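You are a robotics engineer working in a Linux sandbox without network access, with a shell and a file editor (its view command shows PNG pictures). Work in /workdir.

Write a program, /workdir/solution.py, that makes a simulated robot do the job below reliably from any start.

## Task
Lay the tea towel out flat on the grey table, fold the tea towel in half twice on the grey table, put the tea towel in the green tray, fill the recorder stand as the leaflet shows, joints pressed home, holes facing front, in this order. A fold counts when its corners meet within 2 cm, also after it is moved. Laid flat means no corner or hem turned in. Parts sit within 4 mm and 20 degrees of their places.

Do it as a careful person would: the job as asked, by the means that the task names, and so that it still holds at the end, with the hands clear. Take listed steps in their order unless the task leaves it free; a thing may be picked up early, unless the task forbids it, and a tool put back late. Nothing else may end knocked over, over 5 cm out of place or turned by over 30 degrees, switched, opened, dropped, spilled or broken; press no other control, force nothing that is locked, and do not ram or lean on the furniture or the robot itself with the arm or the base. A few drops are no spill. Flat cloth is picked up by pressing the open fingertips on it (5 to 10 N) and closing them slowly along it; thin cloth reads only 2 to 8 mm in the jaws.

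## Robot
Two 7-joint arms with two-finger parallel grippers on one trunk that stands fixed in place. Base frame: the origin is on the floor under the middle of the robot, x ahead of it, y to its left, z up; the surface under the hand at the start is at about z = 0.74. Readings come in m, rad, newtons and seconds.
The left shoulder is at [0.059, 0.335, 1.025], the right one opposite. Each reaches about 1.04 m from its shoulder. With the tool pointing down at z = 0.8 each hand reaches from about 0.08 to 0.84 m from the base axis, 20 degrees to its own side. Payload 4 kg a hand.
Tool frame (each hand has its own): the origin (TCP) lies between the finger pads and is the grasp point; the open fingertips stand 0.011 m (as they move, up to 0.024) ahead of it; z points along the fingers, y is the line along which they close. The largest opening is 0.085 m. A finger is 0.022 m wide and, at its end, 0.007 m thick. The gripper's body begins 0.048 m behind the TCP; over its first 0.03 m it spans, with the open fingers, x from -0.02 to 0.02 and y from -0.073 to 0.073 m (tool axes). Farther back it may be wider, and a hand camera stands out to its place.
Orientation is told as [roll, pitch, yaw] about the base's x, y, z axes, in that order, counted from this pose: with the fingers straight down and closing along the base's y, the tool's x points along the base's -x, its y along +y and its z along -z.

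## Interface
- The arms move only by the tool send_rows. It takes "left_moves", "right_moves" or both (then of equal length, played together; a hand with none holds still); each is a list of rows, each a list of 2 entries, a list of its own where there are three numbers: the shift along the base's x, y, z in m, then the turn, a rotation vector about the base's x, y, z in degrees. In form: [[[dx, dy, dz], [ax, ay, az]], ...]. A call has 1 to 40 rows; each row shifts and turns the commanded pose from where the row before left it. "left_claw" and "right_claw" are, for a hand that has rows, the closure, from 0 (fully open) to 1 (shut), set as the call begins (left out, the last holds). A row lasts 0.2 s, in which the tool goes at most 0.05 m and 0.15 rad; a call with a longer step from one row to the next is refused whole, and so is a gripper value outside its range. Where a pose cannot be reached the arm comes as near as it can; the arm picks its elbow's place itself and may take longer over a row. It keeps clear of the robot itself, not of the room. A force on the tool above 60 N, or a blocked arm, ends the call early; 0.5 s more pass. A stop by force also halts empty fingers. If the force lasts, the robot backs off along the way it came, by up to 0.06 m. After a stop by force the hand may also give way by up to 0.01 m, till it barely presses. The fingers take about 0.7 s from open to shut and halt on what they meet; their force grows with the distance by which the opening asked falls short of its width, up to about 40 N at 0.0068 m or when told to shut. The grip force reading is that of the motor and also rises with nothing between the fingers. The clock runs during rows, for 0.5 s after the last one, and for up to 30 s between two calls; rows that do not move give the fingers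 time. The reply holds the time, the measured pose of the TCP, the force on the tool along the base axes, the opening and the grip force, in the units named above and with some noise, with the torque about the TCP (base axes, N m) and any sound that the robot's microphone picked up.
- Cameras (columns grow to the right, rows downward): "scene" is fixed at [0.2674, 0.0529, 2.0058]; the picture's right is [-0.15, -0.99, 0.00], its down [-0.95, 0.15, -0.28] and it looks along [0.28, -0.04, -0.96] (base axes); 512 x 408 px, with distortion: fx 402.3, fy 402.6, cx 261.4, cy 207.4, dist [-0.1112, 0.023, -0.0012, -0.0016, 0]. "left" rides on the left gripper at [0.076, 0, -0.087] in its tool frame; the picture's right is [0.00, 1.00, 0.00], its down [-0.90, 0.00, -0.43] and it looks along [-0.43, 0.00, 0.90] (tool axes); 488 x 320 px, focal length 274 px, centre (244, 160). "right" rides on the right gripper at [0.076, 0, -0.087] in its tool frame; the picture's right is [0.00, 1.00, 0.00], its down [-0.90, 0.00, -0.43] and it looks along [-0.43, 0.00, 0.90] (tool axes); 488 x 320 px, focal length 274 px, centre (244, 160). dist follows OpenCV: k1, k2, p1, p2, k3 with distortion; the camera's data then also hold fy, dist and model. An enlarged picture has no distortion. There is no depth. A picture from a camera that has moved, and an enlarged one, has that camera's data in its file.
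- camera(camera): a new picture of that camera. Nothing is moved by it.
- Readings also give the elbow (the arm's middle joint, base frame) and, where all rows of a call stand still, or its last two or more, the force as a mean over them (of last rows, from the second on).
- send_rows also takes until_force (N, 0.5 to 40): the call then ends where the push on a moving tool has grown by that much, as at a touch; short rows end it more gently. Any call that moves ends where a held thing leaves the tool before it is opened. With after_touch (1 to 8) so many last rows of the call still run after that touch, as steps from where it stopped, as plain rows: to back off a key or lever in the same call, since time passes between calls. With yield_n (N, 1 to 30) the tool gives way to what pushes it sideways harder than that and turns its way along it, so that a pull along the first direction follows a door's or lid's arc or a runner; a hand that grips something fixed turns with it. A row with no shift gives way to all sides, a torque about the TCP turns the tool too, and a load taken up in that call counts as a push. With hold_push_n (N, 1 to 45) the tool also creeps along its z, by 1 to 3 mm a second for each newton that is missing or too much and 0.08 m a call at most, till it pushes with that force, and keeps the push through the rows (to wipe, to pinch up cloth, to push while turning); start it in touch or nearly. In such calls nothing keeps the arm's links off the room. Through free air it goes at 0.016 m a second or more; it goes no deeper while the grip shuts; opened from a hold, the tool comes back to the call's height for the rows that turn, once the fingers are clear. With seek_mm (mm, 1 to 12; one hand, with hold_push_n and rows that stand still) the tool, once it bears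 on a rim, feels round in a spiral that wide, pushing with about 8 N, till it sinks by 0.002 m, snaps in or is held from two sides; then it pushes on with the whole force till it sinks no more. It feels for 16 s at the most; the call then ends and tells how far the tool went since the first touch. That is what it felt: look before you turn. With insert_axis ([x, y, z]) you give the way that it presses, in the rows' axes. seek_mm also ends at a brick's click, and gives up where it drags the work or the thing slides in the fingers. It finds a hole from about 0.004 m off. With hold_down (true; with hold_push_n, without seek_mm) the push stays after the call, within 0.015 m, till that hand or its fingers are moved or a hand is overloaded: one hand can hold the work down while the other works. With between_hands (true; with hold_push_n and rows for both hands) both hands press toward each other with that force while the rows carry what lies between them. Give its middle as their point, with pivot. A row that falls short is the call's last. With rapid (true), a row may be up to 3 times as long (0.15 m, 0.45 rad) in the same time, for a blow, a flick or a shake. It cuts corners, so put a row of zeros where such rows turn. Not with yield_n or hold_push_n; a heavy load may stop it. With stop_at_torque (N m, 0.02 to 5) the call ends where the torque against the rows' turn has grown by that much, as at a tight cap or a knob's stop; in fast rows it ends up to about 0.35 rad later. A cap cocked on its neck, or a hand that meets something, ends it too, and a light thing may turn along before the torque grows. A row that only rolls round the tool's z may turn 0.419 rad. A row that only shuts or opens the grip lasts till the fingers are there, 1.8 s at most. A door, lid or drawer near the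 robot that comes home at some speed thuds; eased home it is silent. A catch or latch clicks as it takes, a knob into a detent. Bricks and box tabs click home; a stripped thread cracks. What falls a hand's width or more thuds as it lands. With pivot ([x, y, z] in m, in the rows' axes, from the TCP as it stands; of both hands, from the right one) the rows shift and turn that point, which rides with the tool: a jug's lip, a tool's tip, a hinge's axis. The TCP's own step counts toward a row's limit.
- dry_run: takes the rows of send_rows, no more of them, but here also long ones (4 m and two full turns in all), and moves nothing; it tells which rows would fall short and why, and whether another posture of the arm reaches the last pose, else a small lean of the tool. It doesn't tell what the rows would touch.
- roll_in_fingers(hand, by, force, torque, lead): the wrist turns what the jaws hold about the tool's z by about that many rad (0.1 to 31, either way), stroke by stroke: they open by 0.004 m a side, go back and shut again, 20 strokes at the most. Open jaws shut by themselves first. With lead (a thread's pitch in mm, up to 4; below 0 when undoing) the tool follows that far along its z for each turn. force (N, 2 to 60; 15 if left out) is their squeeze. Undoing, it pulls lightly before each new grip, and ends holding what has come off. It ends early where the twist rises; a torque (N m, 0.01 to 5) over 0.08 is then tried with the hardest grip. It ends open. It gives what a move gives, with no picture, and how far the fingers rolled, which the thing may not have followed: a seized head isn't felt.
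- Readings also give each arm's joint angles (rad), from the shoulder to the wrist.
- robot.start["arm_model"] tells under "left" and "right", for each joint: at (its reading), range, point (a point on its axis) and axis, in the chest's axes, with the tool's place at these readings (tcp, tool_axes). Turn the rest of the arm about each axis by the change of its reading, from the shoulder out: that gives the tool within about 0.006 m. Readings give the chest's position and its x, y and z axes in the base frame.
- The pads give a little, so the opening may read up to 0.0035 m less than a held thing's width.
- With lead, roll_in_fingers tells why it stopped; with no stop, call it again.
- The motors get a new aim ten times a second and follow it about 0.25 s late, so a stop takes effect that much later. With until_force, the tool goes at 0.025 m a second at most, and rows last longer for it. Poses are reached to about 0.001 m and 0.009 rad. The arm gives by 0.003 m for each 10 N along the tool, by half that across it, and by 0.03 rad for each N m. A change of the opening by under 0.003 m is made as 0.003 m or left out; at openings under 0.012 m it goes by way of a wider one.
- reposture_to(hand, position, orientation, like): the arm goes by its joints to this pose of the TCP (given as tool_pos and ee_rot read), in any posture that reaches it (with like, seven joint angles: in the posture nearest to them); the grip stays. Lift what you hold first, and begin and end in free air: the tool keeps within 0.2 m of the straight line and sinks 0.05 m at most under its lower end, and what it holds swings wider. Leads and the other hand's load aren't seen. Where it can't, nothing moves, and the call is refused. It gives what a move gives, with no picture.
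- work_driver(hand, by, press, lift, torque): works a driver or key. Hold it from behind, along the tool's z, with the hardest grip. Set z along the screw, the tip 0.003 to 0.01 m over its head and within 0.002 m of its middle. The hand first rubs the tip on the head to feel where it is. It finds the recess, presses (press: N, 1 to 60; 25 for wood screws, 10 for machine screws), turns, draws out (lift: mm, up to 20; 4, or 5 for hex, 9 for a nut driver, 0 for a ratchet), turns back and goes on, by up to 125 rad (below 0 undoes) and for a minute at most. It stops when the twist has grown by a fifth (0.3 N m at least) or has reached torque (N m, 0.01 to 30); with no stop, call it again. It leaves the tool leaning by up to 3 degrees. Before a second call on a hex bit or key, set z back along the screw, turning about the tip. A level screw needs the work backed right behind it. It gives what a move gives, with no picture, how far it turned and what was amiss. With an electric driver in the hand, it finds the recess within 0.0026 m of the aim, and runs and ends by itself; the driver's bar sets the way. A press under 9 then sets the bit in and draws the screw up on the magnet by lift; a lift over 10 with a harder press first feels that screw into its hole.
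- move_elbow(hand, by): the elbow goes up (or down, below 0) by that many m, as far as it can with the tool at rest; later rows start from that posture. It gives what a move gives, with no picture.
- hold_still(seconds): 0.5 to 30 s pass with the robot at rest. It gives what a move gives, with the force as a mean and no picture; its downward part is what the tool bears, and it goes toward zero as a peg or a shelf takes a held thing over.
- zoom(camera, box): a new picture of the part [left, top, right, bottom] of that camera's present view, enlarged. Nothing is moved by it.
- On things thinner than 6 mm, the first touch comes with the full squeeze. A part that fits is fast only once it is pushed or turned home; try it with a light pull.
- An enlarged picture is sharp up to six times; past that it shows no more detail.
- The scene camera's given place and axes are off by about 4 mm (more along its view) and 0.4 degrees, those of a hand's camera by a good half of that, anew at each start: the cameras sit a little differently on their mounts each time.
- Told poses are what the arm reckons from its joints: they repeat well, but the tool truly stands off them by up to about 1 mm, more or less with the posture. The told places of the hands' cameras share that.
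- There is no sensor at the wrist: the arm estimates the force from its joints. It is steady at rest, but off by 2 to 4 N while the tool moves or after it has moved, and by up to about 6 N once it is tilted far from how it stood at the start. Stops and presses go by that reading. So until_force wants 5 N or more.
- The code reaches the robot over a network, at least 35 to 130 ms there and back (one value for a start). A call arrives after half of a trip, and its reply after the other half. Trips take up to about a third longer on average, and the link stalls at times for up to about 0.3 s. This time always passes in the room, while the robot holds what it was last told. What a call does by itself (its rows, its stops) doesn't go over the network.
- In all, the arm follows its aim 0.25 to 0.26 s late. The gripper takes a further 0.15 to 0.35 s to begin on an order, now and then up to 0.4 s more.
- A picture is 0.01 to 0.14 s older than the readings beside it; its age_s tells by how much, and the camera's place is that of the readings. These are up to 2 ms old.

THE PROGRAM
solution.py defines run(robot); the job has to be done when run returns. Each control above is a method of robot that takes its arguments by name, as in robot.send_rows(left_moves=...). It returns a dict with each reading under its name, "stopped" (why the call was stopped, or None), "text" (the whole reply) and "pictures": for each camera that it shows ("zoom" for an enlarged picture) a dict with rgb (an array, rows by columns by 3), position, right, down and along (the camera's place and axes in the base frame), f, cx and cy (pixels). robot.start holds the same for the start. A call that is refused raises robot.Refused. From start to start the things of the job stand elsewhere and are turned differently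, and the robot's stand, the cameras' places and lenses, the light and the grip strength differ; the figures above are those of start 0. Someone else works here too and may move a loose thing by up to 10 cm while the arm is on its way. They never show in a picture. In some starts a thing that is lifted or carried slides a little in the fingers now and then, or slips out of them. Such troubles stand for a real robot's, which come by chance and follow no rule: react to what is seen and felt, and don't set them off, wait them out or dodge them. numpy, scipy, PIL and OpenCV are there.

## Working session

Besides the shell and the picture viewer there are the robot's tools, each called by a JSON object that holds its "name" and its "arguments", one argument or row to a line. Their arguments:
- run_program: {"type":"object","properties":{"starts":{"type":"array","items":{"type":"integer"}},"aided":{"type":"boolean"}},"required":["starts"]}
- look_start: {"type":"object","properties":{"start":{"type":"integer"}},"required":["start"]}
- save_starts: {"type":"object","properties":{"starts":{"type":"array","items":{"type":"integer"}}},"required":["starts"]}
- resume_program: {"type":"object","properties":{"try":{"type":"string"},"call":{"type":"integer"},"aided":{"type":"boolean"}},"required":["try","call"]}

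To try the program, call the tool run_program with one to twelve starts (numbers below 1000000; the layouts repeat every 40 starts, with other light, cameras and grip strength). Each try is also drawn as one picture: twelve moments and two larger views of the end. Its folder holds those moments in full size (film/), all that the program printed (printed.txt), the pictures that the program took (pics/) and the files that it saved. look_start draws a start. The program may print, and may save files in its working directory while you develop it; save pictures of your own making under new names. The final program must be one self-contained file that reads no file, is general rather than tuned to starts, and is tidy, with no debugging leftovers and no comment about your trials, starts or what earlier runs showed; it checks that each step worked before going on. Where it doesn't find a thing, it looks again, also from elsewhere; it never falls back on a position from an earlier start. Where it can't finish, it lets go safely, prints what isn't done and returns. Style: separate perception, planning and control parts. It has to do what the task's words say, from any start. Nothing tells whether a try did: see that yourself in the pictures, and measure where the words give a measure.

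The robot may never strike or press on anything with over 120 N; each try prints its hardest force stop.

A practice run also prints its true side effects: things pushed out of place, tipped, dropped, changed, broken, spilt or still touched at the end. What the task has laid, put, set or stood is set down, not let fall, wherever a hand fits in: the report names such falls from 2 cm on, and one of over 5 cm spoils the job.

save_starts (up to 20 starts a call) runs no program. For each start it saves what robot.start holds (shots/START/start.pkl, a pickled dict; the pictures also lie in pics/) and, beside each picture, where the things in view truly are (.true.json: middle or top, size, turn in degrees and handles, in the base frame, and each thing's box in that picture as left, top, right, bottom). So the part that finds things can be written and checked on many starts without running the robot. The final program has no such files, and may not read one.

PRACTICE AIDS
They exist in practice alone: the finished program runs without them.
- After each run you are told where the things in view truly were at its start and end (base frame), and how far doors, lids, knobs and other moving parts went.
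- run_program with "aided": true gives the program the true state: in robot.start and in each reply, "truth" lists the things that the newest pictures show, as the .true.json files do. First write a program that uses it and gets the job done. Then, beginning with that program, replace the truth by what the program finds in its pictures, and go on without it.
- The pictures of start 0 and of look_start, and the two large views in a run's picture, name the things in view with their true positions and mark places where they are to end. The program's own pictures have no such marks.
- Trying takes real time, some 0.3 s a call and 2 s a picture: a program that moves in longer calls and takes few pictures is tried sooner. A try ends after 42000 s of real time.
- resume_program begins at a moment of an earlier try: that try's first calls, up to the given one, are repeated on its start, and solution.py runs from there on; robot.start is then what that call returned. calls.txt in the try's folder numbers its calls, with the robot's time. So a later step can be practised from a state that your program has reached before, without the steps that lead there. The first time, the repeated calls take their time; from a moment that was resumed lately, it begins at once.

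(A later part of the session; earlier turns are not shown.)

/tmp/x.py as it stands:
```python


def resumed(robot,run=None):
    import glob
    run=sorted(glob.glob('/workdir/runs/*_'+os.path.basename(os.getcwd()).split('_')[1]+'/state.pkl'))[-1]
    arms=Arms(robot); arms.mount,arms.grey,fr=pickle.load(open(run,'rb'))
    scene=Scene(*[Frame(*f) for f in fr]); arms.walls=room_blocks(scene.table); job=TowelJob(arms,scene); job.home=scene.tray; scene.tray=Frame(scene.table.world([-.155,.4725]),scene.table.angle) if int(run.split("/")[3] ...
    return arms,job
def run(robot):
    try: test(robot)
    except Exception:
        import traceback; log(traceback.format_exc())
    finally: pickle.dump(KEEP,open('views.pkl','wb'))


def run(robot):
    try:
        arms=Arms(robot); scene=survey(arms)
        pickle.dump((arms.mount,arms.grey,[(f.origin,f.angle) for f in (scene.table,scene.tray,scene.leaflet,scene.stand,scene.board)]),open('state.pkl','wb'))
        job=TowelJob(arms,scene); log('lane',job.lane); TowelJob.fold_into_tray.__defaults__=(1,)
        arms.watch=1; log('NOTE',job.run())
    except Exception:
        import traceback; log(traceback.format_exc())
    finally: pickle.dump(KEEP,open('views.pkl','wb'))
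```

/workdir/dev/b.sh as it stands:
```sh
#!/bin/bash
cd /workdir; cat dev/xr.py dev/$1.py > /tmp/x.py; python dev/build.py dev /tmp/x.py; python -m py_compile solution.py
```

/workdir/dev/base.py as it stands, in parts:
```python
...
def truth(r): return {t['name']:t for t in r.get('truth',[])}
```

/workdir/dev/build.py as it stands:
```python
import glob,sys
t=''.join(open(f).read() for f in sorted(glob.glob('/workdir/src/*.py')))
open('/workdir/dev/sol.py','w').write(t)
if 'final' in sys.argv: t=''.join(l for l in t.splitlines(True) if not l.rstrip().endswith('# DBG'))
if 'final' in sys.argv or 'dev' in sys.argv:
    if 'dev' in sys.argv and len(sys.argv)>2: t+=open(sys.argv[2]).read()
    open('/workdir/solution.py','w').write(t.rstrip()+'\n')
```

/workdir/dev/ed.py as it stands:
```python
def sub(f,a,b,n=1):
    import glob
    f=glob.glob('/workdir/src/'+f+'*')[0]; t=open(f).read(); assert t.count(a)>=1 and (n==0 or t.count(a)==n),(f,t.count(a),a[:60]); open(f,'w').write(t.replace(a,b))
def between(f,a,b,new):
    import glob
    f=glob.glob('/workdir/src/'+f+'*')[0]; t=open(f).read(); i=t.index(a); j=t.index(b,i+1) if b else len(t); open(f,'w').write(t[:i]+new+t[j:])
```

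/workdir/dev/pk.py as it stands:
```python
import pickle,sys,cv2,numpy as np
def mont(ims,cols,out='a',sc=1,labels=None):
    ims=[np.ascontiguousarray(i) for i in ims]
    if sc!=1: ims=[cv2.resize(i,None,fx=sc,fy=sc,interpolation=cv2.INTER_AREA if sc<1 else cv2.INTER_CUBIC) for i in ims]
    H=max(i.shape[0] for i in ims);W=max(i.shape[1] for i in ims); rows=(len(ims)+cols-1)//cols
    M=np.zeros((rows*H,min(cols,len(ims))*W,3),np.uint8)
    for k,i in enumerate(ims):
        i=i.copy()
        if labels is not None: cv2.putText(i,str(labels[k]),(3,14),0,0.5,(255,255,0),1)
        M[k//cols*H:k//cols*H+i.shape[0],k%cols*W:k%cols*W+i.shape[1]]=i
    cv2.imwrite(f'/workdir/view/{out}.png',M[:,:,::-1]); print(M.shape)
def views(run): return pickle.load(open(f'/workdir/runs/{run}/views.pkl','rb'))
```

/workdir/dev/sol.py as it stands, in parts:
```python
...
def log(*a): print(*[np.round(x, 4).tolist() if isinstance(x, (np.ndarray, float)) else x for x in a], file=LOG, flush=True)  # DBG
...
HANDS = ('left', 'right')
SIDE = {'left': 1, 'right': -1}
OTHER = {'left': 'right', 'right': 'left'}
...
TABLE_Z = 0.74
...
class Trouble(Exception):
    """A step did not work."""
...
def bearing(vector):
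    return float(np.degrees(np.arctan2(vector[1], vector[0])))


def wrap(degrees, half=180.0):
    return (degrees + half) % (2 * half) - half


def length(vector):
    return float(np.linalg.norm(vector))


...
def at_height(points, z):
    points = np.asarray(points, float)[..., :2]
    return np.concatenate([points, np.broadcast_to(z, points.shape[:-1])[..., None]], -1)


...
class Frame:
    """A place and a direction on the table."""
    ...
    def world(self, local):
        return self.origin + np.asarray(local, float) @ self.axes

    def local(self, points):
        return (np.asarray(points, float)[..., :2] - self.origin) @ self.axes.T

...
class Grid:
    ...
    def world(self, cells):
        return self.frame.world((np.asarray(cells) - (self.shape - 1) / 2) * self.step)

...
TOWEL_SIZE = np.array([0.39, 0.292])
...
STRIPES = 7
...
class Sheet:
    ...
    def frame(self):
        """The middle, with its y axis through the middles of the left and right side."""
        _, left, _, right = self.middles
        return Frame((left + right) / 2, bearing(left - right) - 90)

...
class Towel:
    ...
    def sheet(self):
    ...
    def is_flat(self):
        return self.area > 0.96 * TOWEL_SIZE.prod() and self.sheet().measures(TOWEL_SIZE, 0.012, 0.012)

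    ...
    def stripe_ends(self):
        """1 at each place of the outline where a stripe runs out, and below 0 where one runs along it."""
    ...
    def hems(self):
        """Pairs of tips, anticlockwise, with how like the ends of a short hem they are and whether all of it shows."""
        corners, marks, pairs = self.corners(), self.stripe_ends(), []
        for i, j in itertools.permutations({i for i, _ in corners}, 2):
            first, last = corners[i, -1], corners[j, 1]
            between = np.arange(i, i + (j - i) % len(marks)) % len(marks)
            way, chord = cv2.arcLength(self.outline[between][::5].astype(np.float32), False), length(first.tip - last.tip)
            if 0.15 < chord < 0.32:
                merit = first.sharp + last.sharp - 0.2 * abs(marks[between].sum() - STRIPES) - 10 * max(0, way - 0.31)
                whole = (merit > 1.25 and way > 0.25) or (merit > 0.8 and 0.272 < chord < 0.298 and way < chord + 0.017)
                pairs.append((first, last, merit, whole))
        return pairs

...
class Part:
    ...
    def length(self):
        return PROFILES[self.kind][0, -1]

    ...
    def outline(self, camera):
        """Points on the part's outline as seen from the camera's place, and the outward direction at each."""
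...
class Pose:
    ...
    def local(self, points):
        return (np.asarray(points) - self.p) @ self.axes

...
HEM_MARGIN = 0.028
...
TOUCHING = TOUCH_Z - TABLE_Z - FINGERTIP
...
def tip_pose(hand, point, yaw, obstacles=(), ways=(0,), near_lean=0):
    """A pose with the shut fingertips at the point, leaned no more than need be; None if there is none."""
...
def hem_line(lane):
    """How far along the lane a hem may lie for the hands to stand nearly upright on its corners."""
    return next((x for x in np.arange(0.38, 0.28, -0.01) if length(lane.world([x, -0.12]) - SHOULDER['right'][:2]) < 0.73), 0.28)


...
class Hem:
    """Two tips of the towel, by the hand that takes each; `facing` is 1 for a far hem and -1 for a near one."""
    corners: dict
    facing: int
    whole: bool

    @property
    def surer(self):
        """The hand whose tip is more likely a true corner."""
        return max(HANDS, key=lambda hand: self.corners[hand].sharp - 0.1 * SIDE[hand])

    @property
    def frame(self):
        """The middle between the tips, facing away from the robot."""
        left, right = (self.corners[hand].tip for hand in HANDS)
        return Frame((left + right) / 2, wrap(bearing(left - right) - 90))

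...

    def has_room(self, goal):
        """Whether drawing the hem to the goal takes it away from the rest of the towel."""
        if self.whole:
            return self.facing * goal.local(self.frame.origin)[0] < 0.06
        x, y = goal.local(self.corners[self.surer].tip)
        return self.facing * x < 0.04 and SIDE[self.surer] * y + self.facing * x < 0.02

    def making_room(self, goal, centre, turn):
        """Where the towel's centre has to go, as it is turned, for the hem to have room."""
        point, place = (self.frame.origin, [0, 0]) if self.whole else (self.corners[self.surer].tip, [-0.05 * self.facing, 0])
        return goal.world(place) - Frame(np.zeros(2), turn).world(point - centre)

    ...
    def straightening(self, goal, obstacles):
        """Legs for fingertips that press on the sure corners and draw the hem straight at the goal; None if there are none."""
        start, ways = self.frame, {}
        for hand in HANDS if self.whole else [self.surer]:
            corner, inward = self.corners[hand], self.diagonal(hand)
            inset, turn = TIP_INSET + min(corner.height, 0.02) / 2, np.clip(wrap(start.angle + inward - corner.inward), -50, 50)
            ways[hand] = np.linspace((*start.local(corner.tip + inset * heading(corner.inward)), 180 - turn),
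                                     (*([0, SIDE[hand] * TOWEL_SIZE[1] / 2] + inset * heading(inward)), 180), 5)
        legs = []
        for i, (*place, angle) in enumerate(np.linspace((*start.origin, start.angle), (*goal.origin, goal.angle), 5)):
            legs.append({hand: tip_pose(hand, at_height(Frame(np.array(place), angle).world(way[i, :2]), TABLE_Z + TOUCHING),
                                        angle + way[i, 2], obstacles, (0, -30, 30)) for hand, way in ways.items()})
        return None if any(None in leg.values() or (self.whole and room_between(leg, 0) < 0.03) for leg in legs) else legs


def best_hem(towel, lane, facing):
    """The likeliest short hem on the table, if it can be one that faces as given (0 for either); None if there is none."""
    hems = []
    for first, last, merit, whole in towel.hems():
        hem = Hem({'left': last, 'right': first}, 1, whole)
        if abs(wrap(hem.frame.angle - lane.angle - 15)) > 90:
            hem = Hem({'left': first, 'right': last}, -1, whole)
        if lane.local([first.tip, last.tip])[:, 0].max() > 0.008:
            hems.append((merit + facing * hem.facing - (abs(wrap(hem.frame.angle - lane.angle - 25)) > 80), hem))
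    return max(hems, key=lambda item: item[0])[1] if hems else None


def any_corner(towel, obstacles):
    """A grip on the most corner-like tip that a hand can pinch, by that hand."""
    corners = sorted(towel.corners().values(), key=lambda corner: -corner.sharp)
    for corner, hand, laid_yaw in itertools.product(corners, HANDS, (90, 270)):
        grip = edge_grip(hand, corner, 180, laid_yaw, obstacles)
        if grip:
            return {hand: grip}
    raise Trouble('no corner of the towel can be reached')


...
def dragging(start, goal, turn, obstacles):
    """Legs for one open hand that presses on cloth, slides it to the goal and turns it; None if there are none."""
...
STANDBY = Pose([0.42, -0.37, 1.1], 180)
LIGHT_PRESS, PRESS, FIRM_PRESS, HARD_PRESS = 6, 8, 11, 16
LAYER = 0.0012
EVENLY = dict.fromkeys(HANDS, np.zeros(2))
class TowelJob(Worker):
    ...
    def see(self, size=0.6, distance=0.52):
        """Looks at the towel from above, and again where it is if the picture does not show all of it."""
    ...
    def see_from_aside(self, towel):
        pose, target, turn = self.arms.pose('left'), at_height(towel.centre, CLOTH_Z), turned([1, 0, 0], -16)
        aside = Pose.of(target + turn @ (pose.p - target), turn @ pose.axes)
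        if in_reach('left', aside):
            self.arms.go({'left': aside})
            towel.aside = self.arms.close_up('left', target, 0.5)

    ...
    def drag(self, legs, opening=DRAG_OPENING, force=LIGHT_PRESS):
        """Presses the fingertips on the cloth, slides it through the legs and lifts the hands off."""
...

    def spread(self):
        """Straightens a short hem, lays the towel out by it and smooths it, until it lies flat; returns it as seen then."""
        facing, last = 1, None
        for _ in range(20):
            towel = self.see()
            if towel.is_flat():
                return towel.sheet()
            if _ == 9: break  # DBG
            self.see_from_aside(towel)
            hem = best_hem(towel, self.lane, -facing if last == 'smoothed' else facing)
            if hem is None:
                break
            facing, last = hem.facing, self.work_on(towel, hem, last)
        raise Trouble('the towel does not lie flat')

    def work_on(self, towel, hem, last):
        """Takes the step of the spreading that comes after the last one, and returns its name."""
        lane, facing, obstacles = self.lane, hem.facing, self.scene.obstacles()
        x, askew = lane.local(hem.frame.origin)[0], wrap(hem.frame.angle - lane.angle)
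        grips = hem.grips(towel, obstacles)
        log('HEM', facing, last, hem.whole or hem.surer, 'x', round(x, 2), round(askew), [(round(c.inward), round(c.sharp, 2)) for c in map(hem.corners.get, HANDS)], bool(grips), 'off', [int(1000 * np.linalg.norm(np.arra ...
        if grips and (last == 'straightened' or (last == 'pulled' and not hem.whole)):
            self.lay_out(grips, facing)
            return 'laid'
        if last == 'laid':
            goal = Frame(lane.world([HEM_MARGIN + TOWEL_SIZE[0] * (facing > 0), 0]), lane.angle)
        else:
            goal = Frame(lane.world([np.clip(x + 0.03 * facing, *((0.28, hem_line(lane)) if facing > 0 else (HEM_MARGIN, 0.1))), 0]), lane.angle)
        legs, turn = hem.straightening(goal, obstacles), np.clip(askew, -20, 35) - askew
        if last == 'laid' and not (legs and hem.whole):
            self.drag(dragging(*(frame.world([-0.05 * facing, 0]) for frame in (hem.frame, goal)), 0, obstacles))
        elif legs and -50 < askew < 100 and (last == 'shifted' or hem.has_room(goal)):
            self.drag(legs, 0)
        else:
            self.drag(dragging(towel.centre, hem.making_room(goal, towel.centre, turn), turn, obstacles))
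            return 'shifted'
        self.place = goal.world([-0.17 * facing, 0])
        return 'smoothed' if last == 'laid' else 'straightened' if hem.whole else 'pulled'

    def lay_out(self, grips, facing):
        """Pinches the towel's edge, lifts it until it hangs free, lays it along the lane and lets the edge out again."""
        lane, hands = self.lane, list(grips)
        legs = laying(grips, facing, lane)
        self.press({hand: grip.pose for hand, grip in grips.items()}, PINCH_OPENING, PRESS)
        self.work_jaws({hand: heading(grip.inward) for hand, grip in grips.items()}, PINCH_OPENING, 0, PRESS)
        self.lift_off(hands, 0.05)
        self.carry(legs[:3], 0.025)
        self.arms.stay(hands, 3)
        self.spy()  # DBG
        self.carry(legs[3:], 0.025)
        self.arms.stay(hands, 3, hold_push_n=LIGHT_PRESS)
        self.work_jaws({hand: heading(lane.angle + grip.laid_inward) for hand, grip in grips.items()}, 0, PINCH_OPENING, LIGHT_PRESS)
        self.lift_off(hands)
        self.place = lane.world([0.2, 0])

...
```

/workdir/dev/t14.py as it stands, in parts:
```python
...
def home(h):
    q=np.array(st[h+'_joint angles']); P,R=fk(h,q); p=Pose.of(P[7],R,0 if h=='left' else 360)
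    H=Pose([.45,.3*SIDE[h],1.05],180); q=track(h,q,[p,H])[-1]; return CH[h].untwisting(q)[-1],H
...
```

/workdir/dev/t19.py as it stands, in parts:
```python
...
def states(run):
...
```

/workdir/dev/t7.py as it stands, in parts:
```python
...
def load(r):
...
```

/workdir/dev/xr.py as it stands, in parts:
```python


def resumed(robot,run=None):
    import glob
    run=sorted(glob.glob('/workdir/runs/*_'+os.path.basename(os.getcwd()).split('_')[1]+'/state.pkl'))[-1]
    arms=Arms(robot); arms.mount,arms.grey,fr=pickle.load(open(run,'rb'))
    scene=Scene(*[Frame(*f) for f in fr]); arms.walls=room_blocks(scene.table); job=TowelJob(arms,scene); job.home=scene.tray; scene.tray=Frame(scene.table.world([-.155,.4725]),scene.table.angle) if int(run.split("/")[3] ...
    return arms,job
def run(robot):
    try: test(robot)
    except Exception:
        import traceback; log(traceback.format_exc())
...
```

View /workdir/view/a.png

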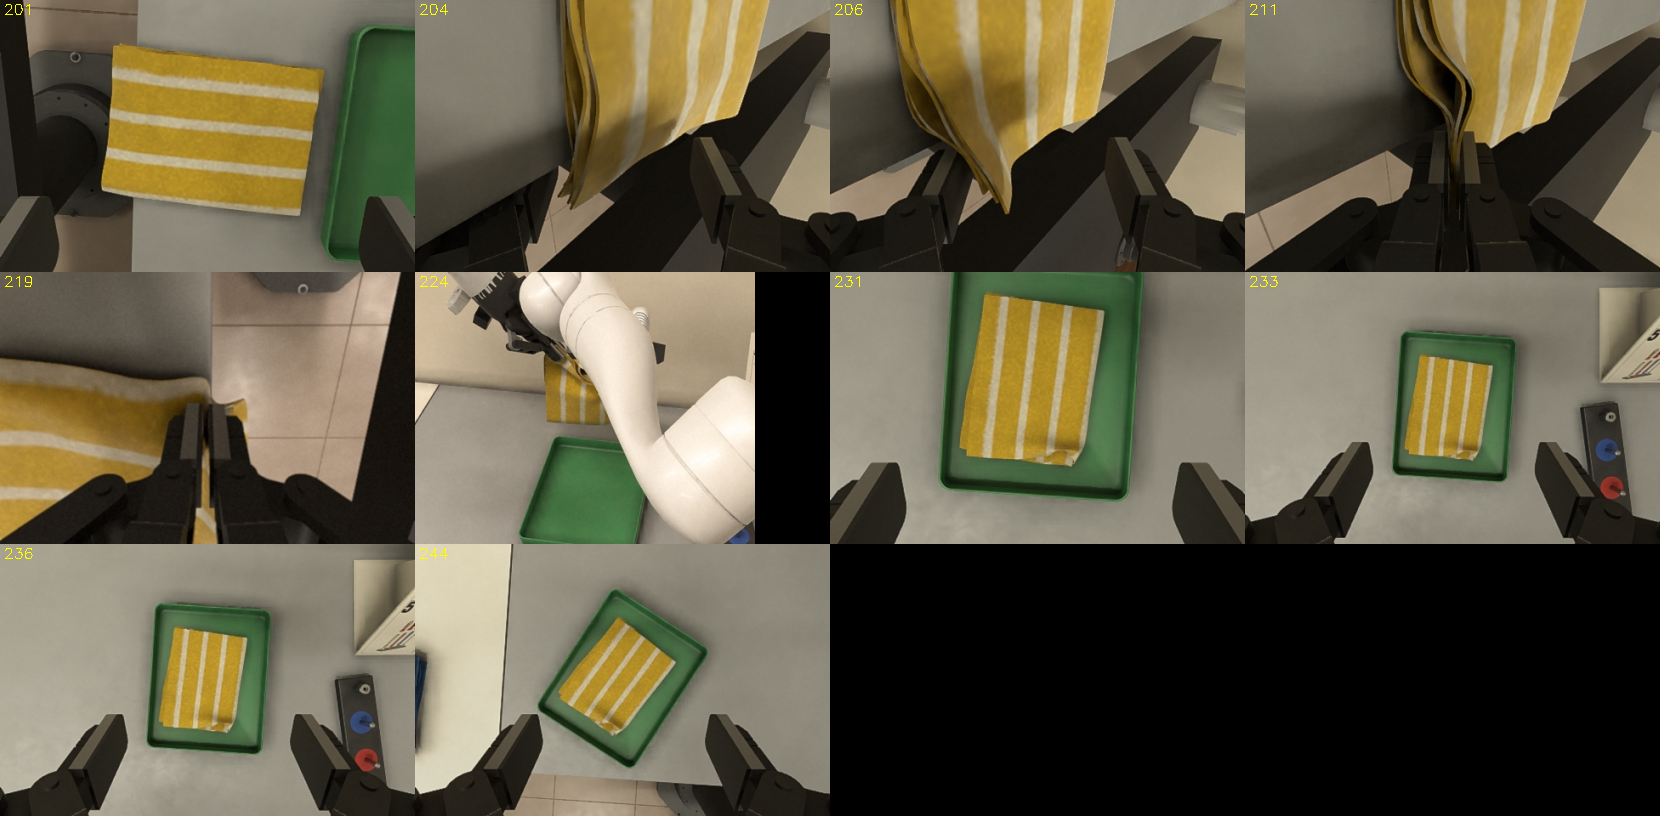

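View /workdir/view/b.png

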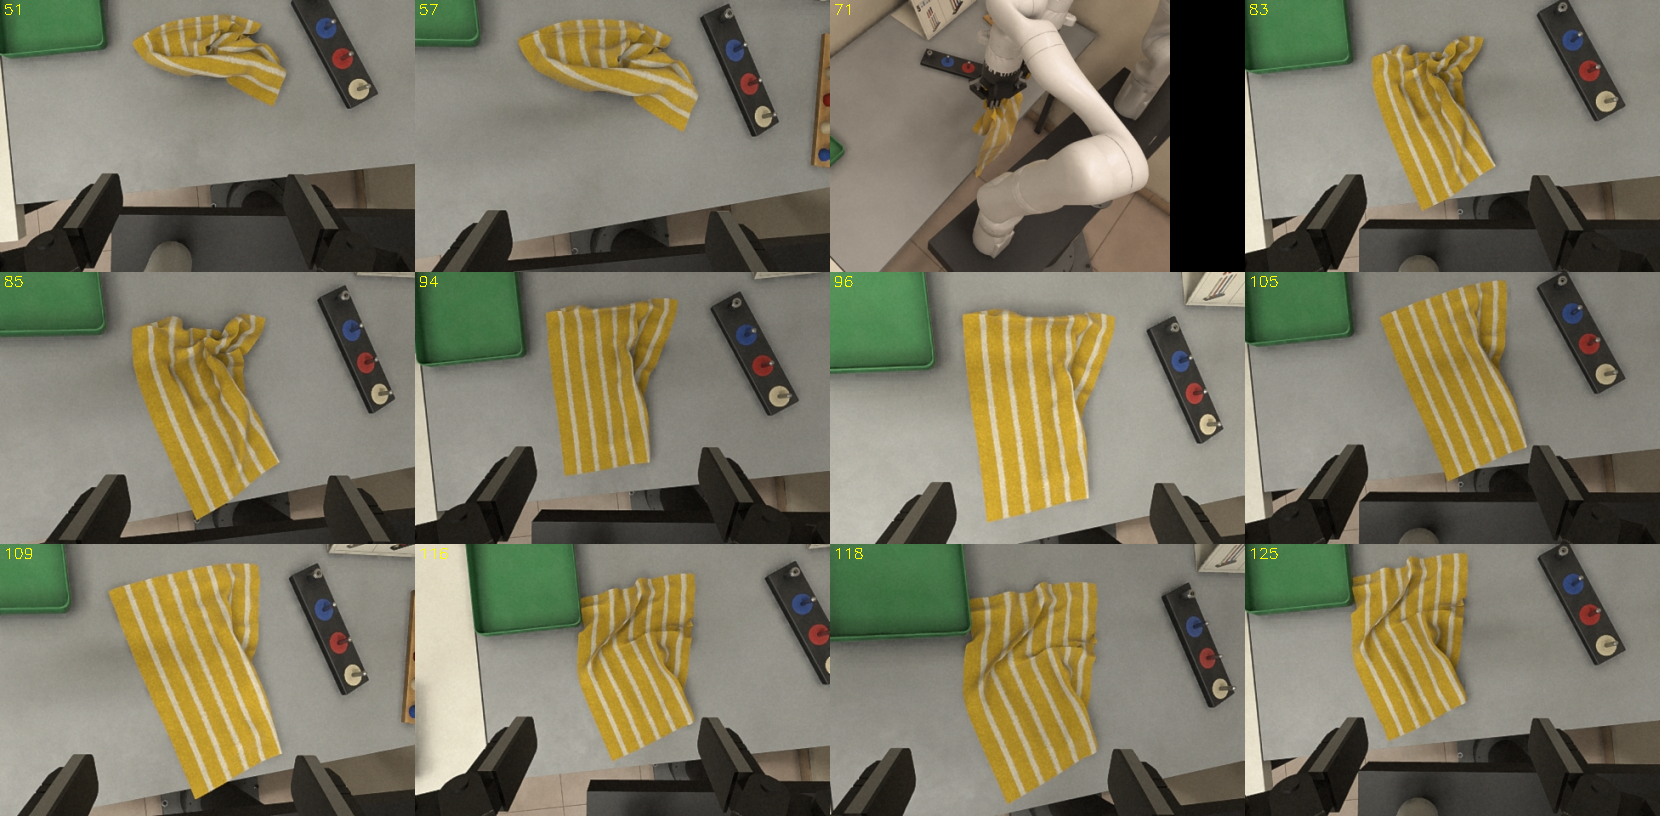

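```bash
cd /workdir
cat dev/t20.py; cd dev; python t20.py 091_start65 090_start65 089_start17 2>&1 | cut -c1-220 | head -40
```

```text
from t19 import *
import glob; from tru import things; from mont import load
def show(name,tw,C):
    corners, marks, pairs = tw.corners(), tw.stripe_ends(), []
    for i, j in itertools.permutations({i for i, _ in corners}, 2):
        a, b = corners[i, -1], corners[j, 1]; bt = np.arange(i, i + (j - i) % len(marks)) % len(marks)
        way, chord = cv2.arcLength(tw.outline[bt][::5].astype(np.float32), False), length(a.tip - b.tip)
        if .15<chord<.32 and abs(wrap(bearing(b.tip-a.tip)-90-15))<90: pairs.append((a.sharp + b.sharp - 0.2 * abs(marks[bt].sum() - STRIPES) - 10 * max(0, way - 0.31),a,b,way,chord,marks[bt].sum()))
    who=lambda k:'%d@%-3d s%.2f h%2d'%(np.linalg.norm(C[:,:2]-k.tip,axis=1).argmin(),1000*np.linalg.norm(C[:,:2]-k.tip,axis=1).min(),k.sharp,1000*k.height)
    m,a,b,w,c,n=max(pairs,key=lambda p:p[0]); print('%-8s'%name,('%.2f %s, %s c%d w%d n%.1f'%(m,who(b),who(a),1000*c,1000*w,n)).replace('0.','.'))
if __name__=='__main__':
  for run in sys.argv[1:]:
    for c,sc,lane,tw,C in states(run): show(run[9:]+'#%d'%c,tw,C)
65#38    1.25 3@4   s.39 h 0, 2@1   s.86 h 2 c225 w294 n7.0
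65#51    1.23 3@5   s.73 h 2, 2@3   s.50 h 2 c288 w302 n7.0
65#83    1.08 3@9   s.63 h 2, 2@2   s.64 h 4 c251 w277 n8.0
65#94    1.65 3@6   s.83 h 8, 2@1   s.82 h 0 c292 w299 n7.0
65#105   1.70 3@5   s.86 h 2, 2@1   s.85 h 2 c291 w293 n7.0
65#116   1.68 3@3   s.83 h22, 2@2   s.85 h 4 c255 w265 n7.0
65#127   1.66 3@5   s.82 h 2, 2@1   s.84 h 2 c258 w266 n7.0
65#38    1.25 3@4   s.39 h 0, 2@1   s.86 h 2 c225 w290 n7.0
65#51    1.02 3@4   s.67 h 2, 2@3   s.35 h 2 c289 w294 n7.0
65#83    .81 3@12  s.43 h 2, 2@2   s.58 h 4 c253 w260 n6.0
65#94    1.15 3@13  s.32 h 0, 2@3   s.83 h 4 c284 w276 n7.0
65#183   -1.03 3@53  s-1.28 h28, 2@4   s.85 h 6 c161 w229 n4.0
65#192   -.60 0@19  s.18 h 2, 2@2   s.87 h 2 c312 w434 n5.0
65#205   -.94 3@57  s-1.20 h26, 2@2   s.86 h 2 c178 w211 n4.0
65#214   -.78 0@32  s.27 h 6, 2@87  s.05 h 6 c309 w338 n3.0
65#227   -.92 3@60  s-1.17 h 2, 2@2   s.85 h 2 c182 w221 n4.0
65#241   -.96 0@5   s.59 h 2, 3@63  s-.34 h 2 c305 w330 n2.0
65#252   .13 0@3   s.55 h 2, 3@67  s.58 h48 c257 w294 n2.0
65#264   .26 0@3   s.54 h 2, 3@89  s.51 h 2 c221 w260 n3.0
65#296   .06 1@53  s.18 h 8, 0@10  s.28 h12 c213 w214 n5.0
65#305   .22 1@49  s.41 h 2, 0@14  s.41 h 6 c157 w193 n4.0
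65#314   .84 1@34  s.81 h 2, 0@11  s.63 h 2 c180 w182 n4.0
65#329   .48 1@53  s.32 h 2, 0@10  s.55 h 4 c215 w210 n5.0
65#358   1.01 1@50  s.38 h 2, 0@1   s.82 h 2 c242 w236 n6.0
65#369   1.27 1@35  s.83 h18, 0@0   s.84 h 0 c218 w222 n5.0
65#378   1.29 1@34  s.84 h18, 0@3   s.85 h 6 c218 w221 n5.0
65#389   1.06 1@49  s.38 h 2, 0@3   s.88 h 2 c254 w247 n6.0
65#421   1.20 1@53  s.76 h12, 0@3   s.84 h 4 c216 w217 n5.0
65#430   1.26 1@59  s.81 h12, 0@3   s.85 h 4 c219 w219 n5.0
65#439   1.27 1@62  s.82 h 2, 0@1   s.85 h 2 c220 w220 n5.0
65#451   1.30 1@57  s.83 h 2, 0@1   s.87 h 2 c225 w219 n5.0
17#39    .83 3@19  s.54 h 0, 2@9   s.68 h 6 c210 w239 n5.0
17#50    .62 1@66  s.27 h 4, 2@2   s.76 h14 c210 w351 n7.0
17#61    .74 3@79  s.23 h 0, 2@1   s.85 h 8 c281 w344 n7.0
17#89    1.23 3@94  s.53 h 8, 2@26  s.74 h 0 c250 w314 n7.0
17#102   1.20 3@99  s.55 h 0, 2@25  s.77 h 4 c289 w322 n7.0
17#115   1.21 3@98  s.52 h 0, 2@27  s.79 h 6 c288 w320 n7.0
17#145   1.66 3@1   s.87 h 4, 2@0   s.79 h 0 c285 w287 n7.0
17#156   1.65 3@0   s.86 h 6, 2@0   s.79 h 2 c284 w286 n7.0
17#165   1.62 3@1   s.86 h 8, 2@0   s.76 h 2 c282 w280 n7.0
```

```bash
cd /workdir/dev && cat > t24.py <<'E'
"""cache of hem features over recorded states -> hemfeat.pkl"""
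from t19 import *
import os
F=pickle.load(open('hemfeat.pkl','rb')) if os.path.exists('hemfeat.pkl') else {}
for run in sys.argv[1:]:
    for c,sc,lane,tw,C in states(run):
        if (run,c) in F: continue
        corners, marks, pairs = tw.corners(), tw.stripe_ends(), []
        for i, j in itertools.permutations({i for i, _ in corners}, 2):
            a, b = corners[i, -1], corners[j, 1]; bt = np.arange(i, i + (j - i) % len(marks)) % len(marks)
            way, chord = cv2.arcLength(tw.outline[bt][::5].astype(np.float32), False), length(a.tip - b.tip)
            d=[np.linalg.norm(C[:,:2]-k.tip,axis=1) for k in (a,b)]
            off=min(max(d[0][p],d[1][q]) for p,q in ((0,1),(1,0),(2,3),(3,2)))
            if .15<chord<.32: pairs.append(dict(s=(a.sharp,b.sharp),h=(a.height,b.height),way=way,chord=chord,n=marks[bt].sum(),off=off,ang=wrap(bearing(b.tip-a.tip)-90-lane.angle),area=tw.area/.1139))
        F[run,c]=pairs
pickle.dump(F,open('hemfeat.pkl','wb'))
E
time python t24.py 070_start1 070_start13 070_start22 070_start30 $(cd ../runs; ls -d 073* 087* 088* 089* 090* 091*) 2>&1 | tail -3
cat > t25.py <<'E'
import pickle
F=pickle.load(open('hemfeat.pkl','rb')); n=[0,0]
for (run,c),P in F.items():
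    for p in P:
        m=sum(p['s'])-.2*abs(p['n']-7)-10*max(0,p['way']-.31); w=p['way']
        whole=(m>.8 and .255<w<.307) or (m>1.4 and w>.24)
        true=p['off']<.018
        if whole and true: n[0]+=1
        if whole!=true and (whole or m>.5): print('FP' if whole else 'FN',run.replace('_start','_'),c,('%.2f s%.2f,%.2f h%d,%d c%d w%d n%.1f off%d a%d A%.2f'%(m,*p['s'],1000*p['h'][0],1000*p['h'][1],1000*p['chord'],1000*w,p['n'],1000*p['off'],p['ang'],p['area'])).replace('0.','.'))
print(n)
E
python t25.py
```

```text
FP 070_1 76 1.65 s.84,.81 h0,4 c292 w295 n7.0 off19 a-179 A.76
FN 070_22 38 .71 s.45,.26 h6,0 c228 w282 n7.0 off9 a53 A.26
FN 070_22 78 .65 s.87,-.22 h32,0 c271 w283 n7.0 off13 a172 A.90
FP 070_30 75 1.07 s.77,.51 h6,4 c274 w289 n6.0 off53 a0 A.71
FP 070_30 91 1.13 s.74,.59 h2,4 c279 w291 n6.0 off52 a0 A.89
FN 070_30 129 .76 s.52,.84 h2,4 c177 w174 n4.0 off1 a129 A.46
FN 070_30 142 .92 s.69,.84 h0,4 c175 w180 n4.0 off1 a141 A.48
FN 070_30 152 1.02 s.78,.84 h0,2 c177 w182 n4.0 off1 a130 A.51
FN 070_30 164 .99 s.74,.85 h2,2 c181 w186 n4.0 off2 a55 A.44
FN 070_30 174 .99 s.75,.84 h2,4 c181 w181 n4.0 off2 a8 A.43
FP 070_30 212 1.69 s.87,.82 h2,4 c289 w290 n7.0 off21 a179 A.72
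FN 073_13 47 .99 s.86,.73 h0,2 c153 w201 n4.0 off3 a-107 A.35
FN 073_13 58 .74 s.86,.48 h2,4 c153 w201 n4.0 off3 a-107 A.40
FN 073_17 37 .52 s.68,-.16 h6,12 c211 w261 n7.0 off10 a60 A.23
FN 073_17 48 .56 s.70,-.14 h0,0 c266 w270 n7.0 off8 a16 A.40
FN 073_22 37 .70 s.45,.25 h6,0 c229 w282 n7.0 off9 a53 A.26
FP 073_22 78 .96 s.36,.80 h8,0 c263 w269 n6.0 off27 a171 A.86
FP 073_30 77 1.46 s.86,.79 h4,4 c249 w246 n6.0 off34 a178 A.64
FN 073_30 77 .56 s.74,-.17 h4,12 c228 w249 n7.0 off13 a-3 A.64
FP 073_30 77 1.05 s.74,.51 h4,6 c273 w300 n8.0 off41 a0 A.64
FN 073_5 49 1.09 s.86,.63 h2,10 c164 w188 n5.0 off1 a-116 A.37
FN 073_5 62 .79 s.86,.52 h0,0 c177 w194 n4.0 off5 a-121 A.34
FP 089_17 145 1.30 s.52,.78 h6,4 c290 w299 n7.0 off41 a172 A.97
FP 089_17 156 1.46 s.66,.79 h14,4 c288 w290 n7.0 off29 a-178 A.97
FP 089_17 165 1.65 s.83,.82 h2,8 c292 w293 n7.0 off20 a-178 A.86
FP 090_49 240 1.04 s.17,.86 h0,0 c290 w305 n7.0 off22 a-2 A.86
FP 090_49 293 .97 s.10,.87 h0,0 c282 w303 n7.0 off25 a-5 A.86
FN 090_49 378 1.39 s.83,.76 h0,6 c249 w249 n6.0 off13 a-179 A.90
FP 090_49 459 1.08 s.50,.77 h2,2 c284 w295 n6.0 off132 a3 A.67
FN 090_49 489 .97 s.86,.70 h2,12 c169 w184 n4.0 off14 a-143 A.58
FP 090_49 489 .91 s.33,.78 h12,0 c285 w301 n6.0 off150 a-7 A.58
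FN 090_49 503 1.14 s.87,.68 h2,14 c175 w196 n5.0 off14 a-138 A.60
FP 090_49 503 1.05 s.51,.75 h12,0 c286 w294 n6.0 off163 a1 A.60
FN 090_49 512 1.38 s.86,.72 h0,6 c254 w250 n6.0 off14 a-146 A.64
FP 090_49 523 .91 s.44,.67 h6,0 c282 w285 n6.0 off161 a-22 A.62
FP 090_49 551 1.37 s.77,.80 h8,10 c257 w271 n6.0 off93 a162 A.73
FP 090_49 551 .83 s.08,.75 h12,8 c286 w294 n7.0 off35 a8 A.73
FP 090_49 562 1.21 s.69,.72 h4,6 c263 w270 n6.0 off84 a-178 A.75
FP 090_49 562 .86 s.28,.58 h10,10 c288 w305 n7.0 off41 a24 A.75
FP 090_49 573 1.22 s.72,.70 h2,2 c256 w260 n6.0 off85 a-177 A.63
FP 090_49 587 1.23 s.72,.71 h6,4 c258 w267 n6.0 off84 a-171 A.76
FP 090_49 615 1.13 s.61,.72 h10,4 c252 w262 n6.0 off67 a-179 A.60
FP 090_49 624 1.17 s.70,.67 h10,4 c256 w263 n6.0 off63 a175 A.60
FP 090_49 635 1.04 s.52,.72 h8,6 c258 w270 n6.0 off72 a177 A.60
FP 090_49 646 1.09 s.56,.73 h4,2 c261 w266 n6.0 off85 a-173 A.77
FP 090_49 676 1.11 s.68,.63 h10,10 c254 w266 n6.0 off83 a179 A.68
FP 090_49 685 1.11 s.64,.67 h10,10 c257 w264 n6.0 off81 a175 A.68
FP 090_49 696 1.07 s.57,.70 h6,8 c260 w264 n6.0 off82 a178 A.67
FP 090_49 707 1.13 s.64,.69 h8,6 c259 w268 n6.0 off83 a-174 A.77
FN 090_65 83 .75 s.58,.37 h4,6 c262 w290 n6.0 off12 a0 A.76
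FN 090_65 358 .74 s.45,.29 h2,2 c221 w232 n7.0 off12 a-179 A.69
FN 090_65 358 1.13 s.45,.68 h2,2 c232 w253 n7.0 off17 a-178 A.69
FN 090_65 369 .87 s.39,.68 h2,2 c214 w208 n6.0 off6 a177 A.78
FN 090_65 421 .98 s.64,.66 h0,4 c234 w241 n5.4 off10 a-177 A.76
FN 090_65 430 .90 s.41,.69 h8,2 c216 w206 n6.0 off5 a-179 A.83
FN 090_65 439 1.36 s.80,.76 h2,2 c233 w237 n6.0 off17 a-179 A.64
[88, 0]
real	1m32.463s
user	1m32.213s
sys	0m0.576s
```

```bash
cd /workdir/dev && sed -i "s/whole=(m>.8 and .255<w<.307) or (m>1.4 and w>.24)/whole=p['n']>6.5 and ((m>.65 and .25<w<.307) or m>1.35)/" t25.py && python t25.py | awk '$1=="FP" || ($8 !~ /^w1/)'
```

```text
FP 070_1 76 1.65 s.84,.81 h0,4 c292 w295 n7.0 off19 a-179 A.76
FP 070_30 164 .75 s.57,.18 h4,12 c254 w304 n7.0 off138 a-71 A.44
FP 070_30 212 1.69 s.87,.82 h2,4 c289 w290 n7.0 off21 a179 A.72
FN 073_13 47 .99 s.86,.73 h0,2 c153 w201 n4.0 off3 a-107 A.35
FN 073_13 58 .74 s.86,.48 h2,4 c153 w201 n4.0 off3 a-107 A.40
FN 073_17 37 .52 s.68,-.16 h6,12 c211 w261 n7.0 off10 a60 A.23
FN 073_17 48 .56 s.70,-.14 h0,0 c266 w270 n7.0 off8 a16 A.40
FN 073_30 77 .56 s.74,-.17 h4,12 c228 w249 n7.0 off13 a-3 A.64
FP 073_30 77 1.05 s.74,.51 h4,6 c273 w300 n8.0 off41 a0 A.64
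FP 073_5 49 .68 s-.08,.76 h26,10 c219 w275 n7.0 off104 a-49 A.37
FN 073_9 76 1.30 s.62,.88 h2,0 c266 w279 n6.0 off1 a-2 A.78
FN 073_9 76 1.45 s.88,.77 h0,4 c261 w264 n6.0 off14 a-167 A.78
FN 073_9 87 1.48 s.88,.80 h0,4 c261 w261 n6.0 off14 a-176 A.91
FP 089_17 145 1.30 s.52,.78 h6,4 c290 w299 n7.0 off41 a172 A.97
FP 089_17 156 1.46 s.66,.79 h14,4 c288 w290 n7.0 off29 a-178 A.97
FP 089_17 165 1.65 s.83,.82 h2,8 c292 w293 n7.0 off20 a-178 A.86
FN 090_49 77 1.46 s.88,.78 h0,4 c262 w261 n6.0 off14 a-169 A.79
FN 090_49 77 .95 s.27,.87 h0,0 c264 w277 n6.0 off3 a-7 A.79
FN 090_49 89 1.45 s.88,.77 h0,6 c256 w254 n6.0 off14 a-176 A.89
FN 090_49 100 1.46 s.90,.76 h0,4 c258 w254 n6.0 off15 a-175 A.81
FN 090_49 131 1.49 s.88,.81 h0,4 c262 w262 n6.0 off13 a-173 A.85
FN 090_49 142 1.49 s.88,.81 h12,8 c257 w259 n6.0 off12 a-178 A.91
FN 090_49 156 1.48 s.88,.80 h0,4 c262 w261 n6.0 off14 a-178 A.83
FN 090_49 184 1.49 s.89,.80 h0,4 c263 w263 n6.0 off14 a-172 A.85
FN 090_49 198 1.48 s.87,.80 h0,8 c262 w260 n6.0 off13 a-176 A.89
FN 090_49 209 1.47 s.88,.80 h0,4 c263 w259 n6.0 off14 a-176 A.83
FP 090_49 240 1.04 s.17,.86 h0,0 c290 w305 n7.0 off22 a-2 A.86
FN 090_49 240 1.47 s.88,.80 h0,6 c261 w265 n6.0 off13 a-170 A.86
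FN 090_49 251 1.49 s.88,.81 h0,6 c262 w259 n6.0 off14 a-176 A.90
FN 090_49 265 1.48 s.88,.80 h0,6 c261 w264 n6.0 off15 a-176 A.83
FP 090_49 293 .97 s.10,.87 h0,0 c282 w303 n7.0 off25 a-5 A.86
FN 090_49 293 1.50 s.89,.81 h0,8 c262 w264 n6.0 off12 a-171 A.86
FN 090_49 307 1.50 s.87,.83 h0,8 c262 w265 n6.0 off12 a-175 A.90
FN 090_49 318 1.49 s.87,.82 h0,6 c263 w265 n6.0 off13 a-175 A.83
FN 090_49 349 1.49 s.88,.80 h0,8 c262 w263 n6.0 off12 a-171 A.85
FN 090_49 362 1.48 s.88,.80 h0,4 c260 w260 n6.0 off14 a-168 A.86
FN 090_49 378 1.39 s.83,.76 h0,6 c249 w249 n6.0 off13 a-179 A.90
FN 090_49 512 1.38 s.86,.72 h0,6 c254 w250 n6.0 off14 a-146 A.64
FN 090_49 523 1.20 s.82,.59 h0,8 c255 w261 n6.0 off9 a-176 A.62
FP 090_49 551 .83 s.08,.75 h12,8 c286 w294 n7.0 off35 a8 A.73
FP 090_49 562 .86 s.28,.58 h10,10 c288 w305 n7.0 off41 a24 A.75
FP 090_49 737 .75 s.20,.55 h14,10 c256 w275 n7.0 off48 a32 A.70
FN 090_65 83 .81 s.58,.43 h4,2 c253 w260 n6.0 off12 a-4 A.76
FN 090_65 83 .75 s.58,.37 h4,6 c262 w290 n6.0 off12 a0 A.76
FN 090_65 83 1.40 s.85,.75 h2,10 c260 w263 n6.0 off14 a-179 A.76
FN 090_65 358 .74 s.45,.29 h2,2 c221 w232 n7.0 off12 a-179 A.69
FN 090_65 369 .87 s.39,.68 h2,2 c214 w208 n6.0 off6 a177 A.78
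FN 090_65 421 .98 s.64,.66 h0,4 c234 w241 n5.4 off10 a-177 A.76
FN 090_65 430 .90 s.41,.69 h8,2 c216 w206 n6.0 off5 a-179 A.83
FN 090_65 439 1.36 s.80,.76 h2,2 c233 w237 n6.0 off17 a-179 A.64
[68, 0]
```

```bash
cd /workdir && cp -r src dev/src_ctx13a && python - <<'E'
import sys; sys.path.insert(0,'dev')
from ed import *
between('30',"                merit = first.sharp","                pairs.append","""                stripes = marks[between].sum()
                merit = first.sharp + last.sharp - 0.2 * abs(stripes - STRIPES) - 10 * max(0, way - 0.31)
                whole = way > 0.25 and merit > (0.65 if stripes > STRIPES - 0.5 and way < 0.307 else 1.28)
""")
sub('60','''    whole: bool

''','''    merit: float
    whole: bool

    @property
    def span(self):
        return length(self.corners['left'].tip - self.corners['right'].tip)

''')
between('60','def best_hem','def any_corner','''def short_hems(towel, lane):
    """The likeliest far hem and near hem on the table, by the way they face."""
    hems = []
    for first, last, merit, whole in towel.hems():
        hem = Hem({'left': last, 'right': first}, 1, merit + 2 * whole, whole)
        if abs(wrap(hem.frame.angle - lane.angle - 15)) > 90:
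            hem = replace(hem, corners={'left': first, 'right': last}, facing=-1)
        if lane.local([first.tip, last.tip])[:, 0].max() > 0.008:
            hems.append(replace(hem, merit=hem.merit - (abs(wrap(hem.frame.angle - lane.angle - 25)) > 80)))
    return {hem.facing: hem for hem in sorted(hems, key=lambda hem: hem.merit)}


''')
sub('60','''for leg in legs) else legs


def short_hems''','''for leg in legs) else legs

    def stroking(self, hand, obstacles):
        """Legs for a fingertip that strokes its end of the hem outward while the other holds it; None if there are none."""
        def pose(own, out):
            place = self.frame.world([-0.016 * self.facing, SIDE[own] * out])
            return tip_pose(own, at_height(place, TABLE_Z + TOUCHING), self.frame.angle + 180 + 90 * SIDE[own], obstacles, (0, -30, 30))

        legs = [{OTHER[hand]: pose(OTHER[hand], 0.08), hand: pose(hand, out)} for out in (0.045, TOWEL_SIZE[1] - self.span / 2)]
        return None if any(None in leg.values() for leg in legs) else legs


def short_hems''')
sub('80','LAYER = 0.0012','LAYER = 0.00095')
between('80','    def spread(self)','    def lay_out','''    def spread(self):
        """Lays the towel out by a short hem, smooths it and tidies the other hem, until it lies flat; returns it as seen then."""
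        facing, last = 1, None
        for _ in range(20):
            towel = self.see()
            if towel.is_flat():
                return towel.sheet()
            if _ == 10: break  # DBG
            self.see_from_aside(towel)
            hems = short_hems(towel, self.lane)
            if not hems:
                break
            if _ == 0: facing, last = getattr(self, 'begin', (1, None))  # DBG
            for h in hems.values(): log('HEM', h.facing, h.whole or h.surer, round(h.merit, 1), 'x', round(self.lane.local(h.frame.origin)[0], 2), round(wrap(h.frame.angle - self.lane.angle)), [(round(c.inward), round(c.sharp, 1)) for c in map(h.corners.get, HANDS)], 'off', [int(1000 * np.linalg.norm(np.array(self.arms.truth['tea towel']['own_corners'])[:, :2] - c.tip, axis=1).min()) for c in map(h.corners.get, HANDS) if self.arms.truth])  # DBG
            if last == 'laid' and facing in hems:
                last = self.smooth(hems[facing])
            elif last in ('smoothed', 'stroked') and -facing in hems and (step := self.tidy(hems[-facing], last)):
                last = step
            else:
                kept = facing if last in ('shifted', 'straightened', 'pulled') else 1
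                facing = max(hems, key=lambda way: hems[way].merit + 1.2 * (way == kept))
                last = self.take_up(towel, hems[facing], last)
            log('HEM ->', facing, last)  # DBG
        raise Trouble('the towel does not lie flat')

    def take_up(self, towel, hem, last):
        """Lays the towel out by the hem, or first brings that into place; returns the name of the step."""
        lane, facing, obstacles = self.lane, hem.facing, self.scene.obstacles()
        x, askew = lane.local(hem.frame.origin)[0], wrap(hem.frame.angle - lane.angle)
        opened = towel.area > 0.5 * TOWEL_SIZE.prod() and abs(askew) < 30
        ready = last == 'straightened' or (last == 'pulled' and not hem.whole) or (opened and x < hem_line(lane) + 0.06)
        grips = ready and hem.grips(towel, obstacles)
        if grips:
            self.lay_out(grips, facing)
            return 'laid'
        goal = Frame(lane.world([np.clip(x + 0.03 * facing, *((0.28, hem_line(lane)) if facing > 0 else (HEM_MARGIN, 0.1))), 0]), lane.angle)
        legs, turn = hem.straightening(goal, obstacles), np.clip(askew, -20, 35) - askew
        if legs and -50 < askew < 100 and (opened or last == 'shifted' or hem.has_room(goal)):
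            self.drag(legs, 0)
            self.place = goal.world([-0.17 * facing, 0])
            return 'straightened' if hem.whole else 'pulled'
        self.drag(dragging(towel.centre, hem.making_room(goal, towel.centre, turn), turn, obstacles))
        return 'shifted'

    def smooth(self, hem):
        """Draws the towel on by the hem, to its place on the lane; returns the name of the step."""
        goal, obstacles = hem.home(self.lane), self.scene.obstacles()
        legs = hem.whole and hem.straightening(goal, obstacles)
        if legs:
            self.drag(legs, 0)
        else:
            self.drag(dragging(*(frame.world([-0.05 * hem.facing, 0]) for frame in (hem.frame, goal)), 0, obstacles))
        self.place = goal.world([-0.17 * hem.facing, 0])
        return 'smoothed'

    def tidy(self, hem, last):
        """Strokes out the hem's ends if it is short, else draws it straight; returns the name of the step, if there is one."""
        strokes = [hem.stroking(hand, self.scene.obstacles()) for hand in HANDS]
        if last == 'smoothed' and hem.merit > 0.9 and 0.21 < hem.span < 0.275 and all(strokes):
            place = self.place
            for legs in strokes:
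                self.drag(legs, 0, STROKE)
            self.place = place
            return 'stroked'
        if hem.whole:
            self.smooth(hem)
            return 'tidied'
        return None

''')
sub('80','LIGHT_PRESS, PRESS, FIRM_PRESS, HARD_PRESS = 6,','STROKE, LIGHT_PRESS, PRESS, FIRM_PRESS, HARD_PRESS = 4, 6,')
sub('60','''    def has_room(self''','''    def home(self, lane):
        """Its frame when the towel lies open on the lane."""
        return Frame(lane.world([HEM_MARGIN + TOWEL_SIZE[0] * (self.facing > 0), 0]), lane.angle)

    def has_room(self''')
E
cat > dev/x7.py <<'E'
def test(robot):
    arms,job=resumed(robot); arms.watch=1; job.begin=(1,'smoothed'); job.place=job.lane.world([.24,0]); arms.truth={}
    n=[0]; old=job.take_up
    def stop(*a): raise Trouble('stop before lay')
    job.take_up=stop
    log('NOTE',job.spread())
E
dev/b.sh x7; python --version; sed -n 86,90p runs/090_start49/calls.txt | cut -c1-80
```

```text
Python 3.13.15
86 175.3 s send_rows
87 176.5 s send_rows
88 180.4 s send_rows
89 180.5 s zoom
90 181.9 s send_rows
```

{"name": "resume_program", "arguments": {
  "try": "090_start49",
  "call": 88,
  "aided": true
}}

```text
start 49: the program ran to its end; ended at 260 s after 37 calls; force stops 0; side effects: none; picture: runs/092_start49/film.png
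truly, at the start (base frame, m): tea towel middle [0.536, 0.098, 0.762], its own corners [[0.444, 0.037, 0.75], [0.486, 0.097, 0.741], [0.679, 0.073, 0.741], [0.475, 0.19, 0.741]], 24% lying open; grey table top [0.594, 0.045, 0.74], turned -94.0 degrees; towel tray top [0.505, 0.41, 0.744], turned -123.0 degrees; recorder stand middle [0.486, -0.129, 0.765], turned -83.0 degrees; cleaning rod middle [0.602, -0.411, 0.855], turned -91.0 degrees; cream foot joint middle [0.409, -0.345, 0.781], turned -91.0 degrees; red foot joint middle [0.352, -0.394, 0.781], turned 139.0 degrees; blue foot joint middle [0.345, -0.344, 0.781], turned -91.0 degrees; cream middle joint middle [0.471, -0.415, 0.835], turned -91.0 degrees; cream head joint middle [0.537, -0.348, 0.811], turned -91.0 degrees; red middle joint middle [0.535, -0.416, 0.835], turned -91.0 degrees; red head joint middle [0.473, -0.347, 0.811], turned -91.0 degrees; blue middle joint middle [0.601, -0.35, 0.835], turned -91.0 degrees; blue head joint middle [0.407, -0.413, 0.811], turned -91.0 degrees; drying board middle [0.472, -0.381, 0.759], turned -91.0 degrees; leaflet middle [0.762, -0.326, 0.873], turned -90.0 degrees
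truly, at the end (base frame, m): tea towel middle [0.505, 0.144, 0.742], its own corners [[0.321, 0.306, 0.741], [0.3, 0.019, 0.741], [0.676, -0.02, 0.741], [0.711, 0.264, 0.743]], 97% lying open; grey table top [0.594, 0.045, 0.74], turned -94.0 degrees; towel tray top [0.73, 0.511, 0.744], turned -94.0 degrees; recorder stand middle [0.486, -0.129, 0.765], turned -83.0 degrees; cleaning rod middle [0.602, -0.411, 0.855], turned -91.0 degrees; cream foot joint middle [0.409, -0.345, 0.781], turned -91.0 degrees; red foot joint middle [0.352, -0.394, 0.781], turned 139.0 degrees; blue foot joint middle [0.345, -0.344, 0.781], turned -91.0 degrees; cream middle joint middle [0.471, -0.415, 0.835], turned -91.0 degrees; cream head joint middle [0.537, -0.348, 0.811], turned -91.0 degrees; red middle joint middle [0.535, -0.416, 0.835], turned -91.0 degrees; red head joint middle [0.473, -0.347, 0.811], turned -91.0 degrees; blue middle joint middle [0.601, -0.35, 0.835], turned -91.0 degrees; blue head joint middle [0.407, -0.413, 0.811], turned -91.0 degrees; drying board middle [0.472, -0.381, 0.759], turned -91.0 degrees; leaflet middle [0.762, -0.326, 0.873], turned -90.0 degrees
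```

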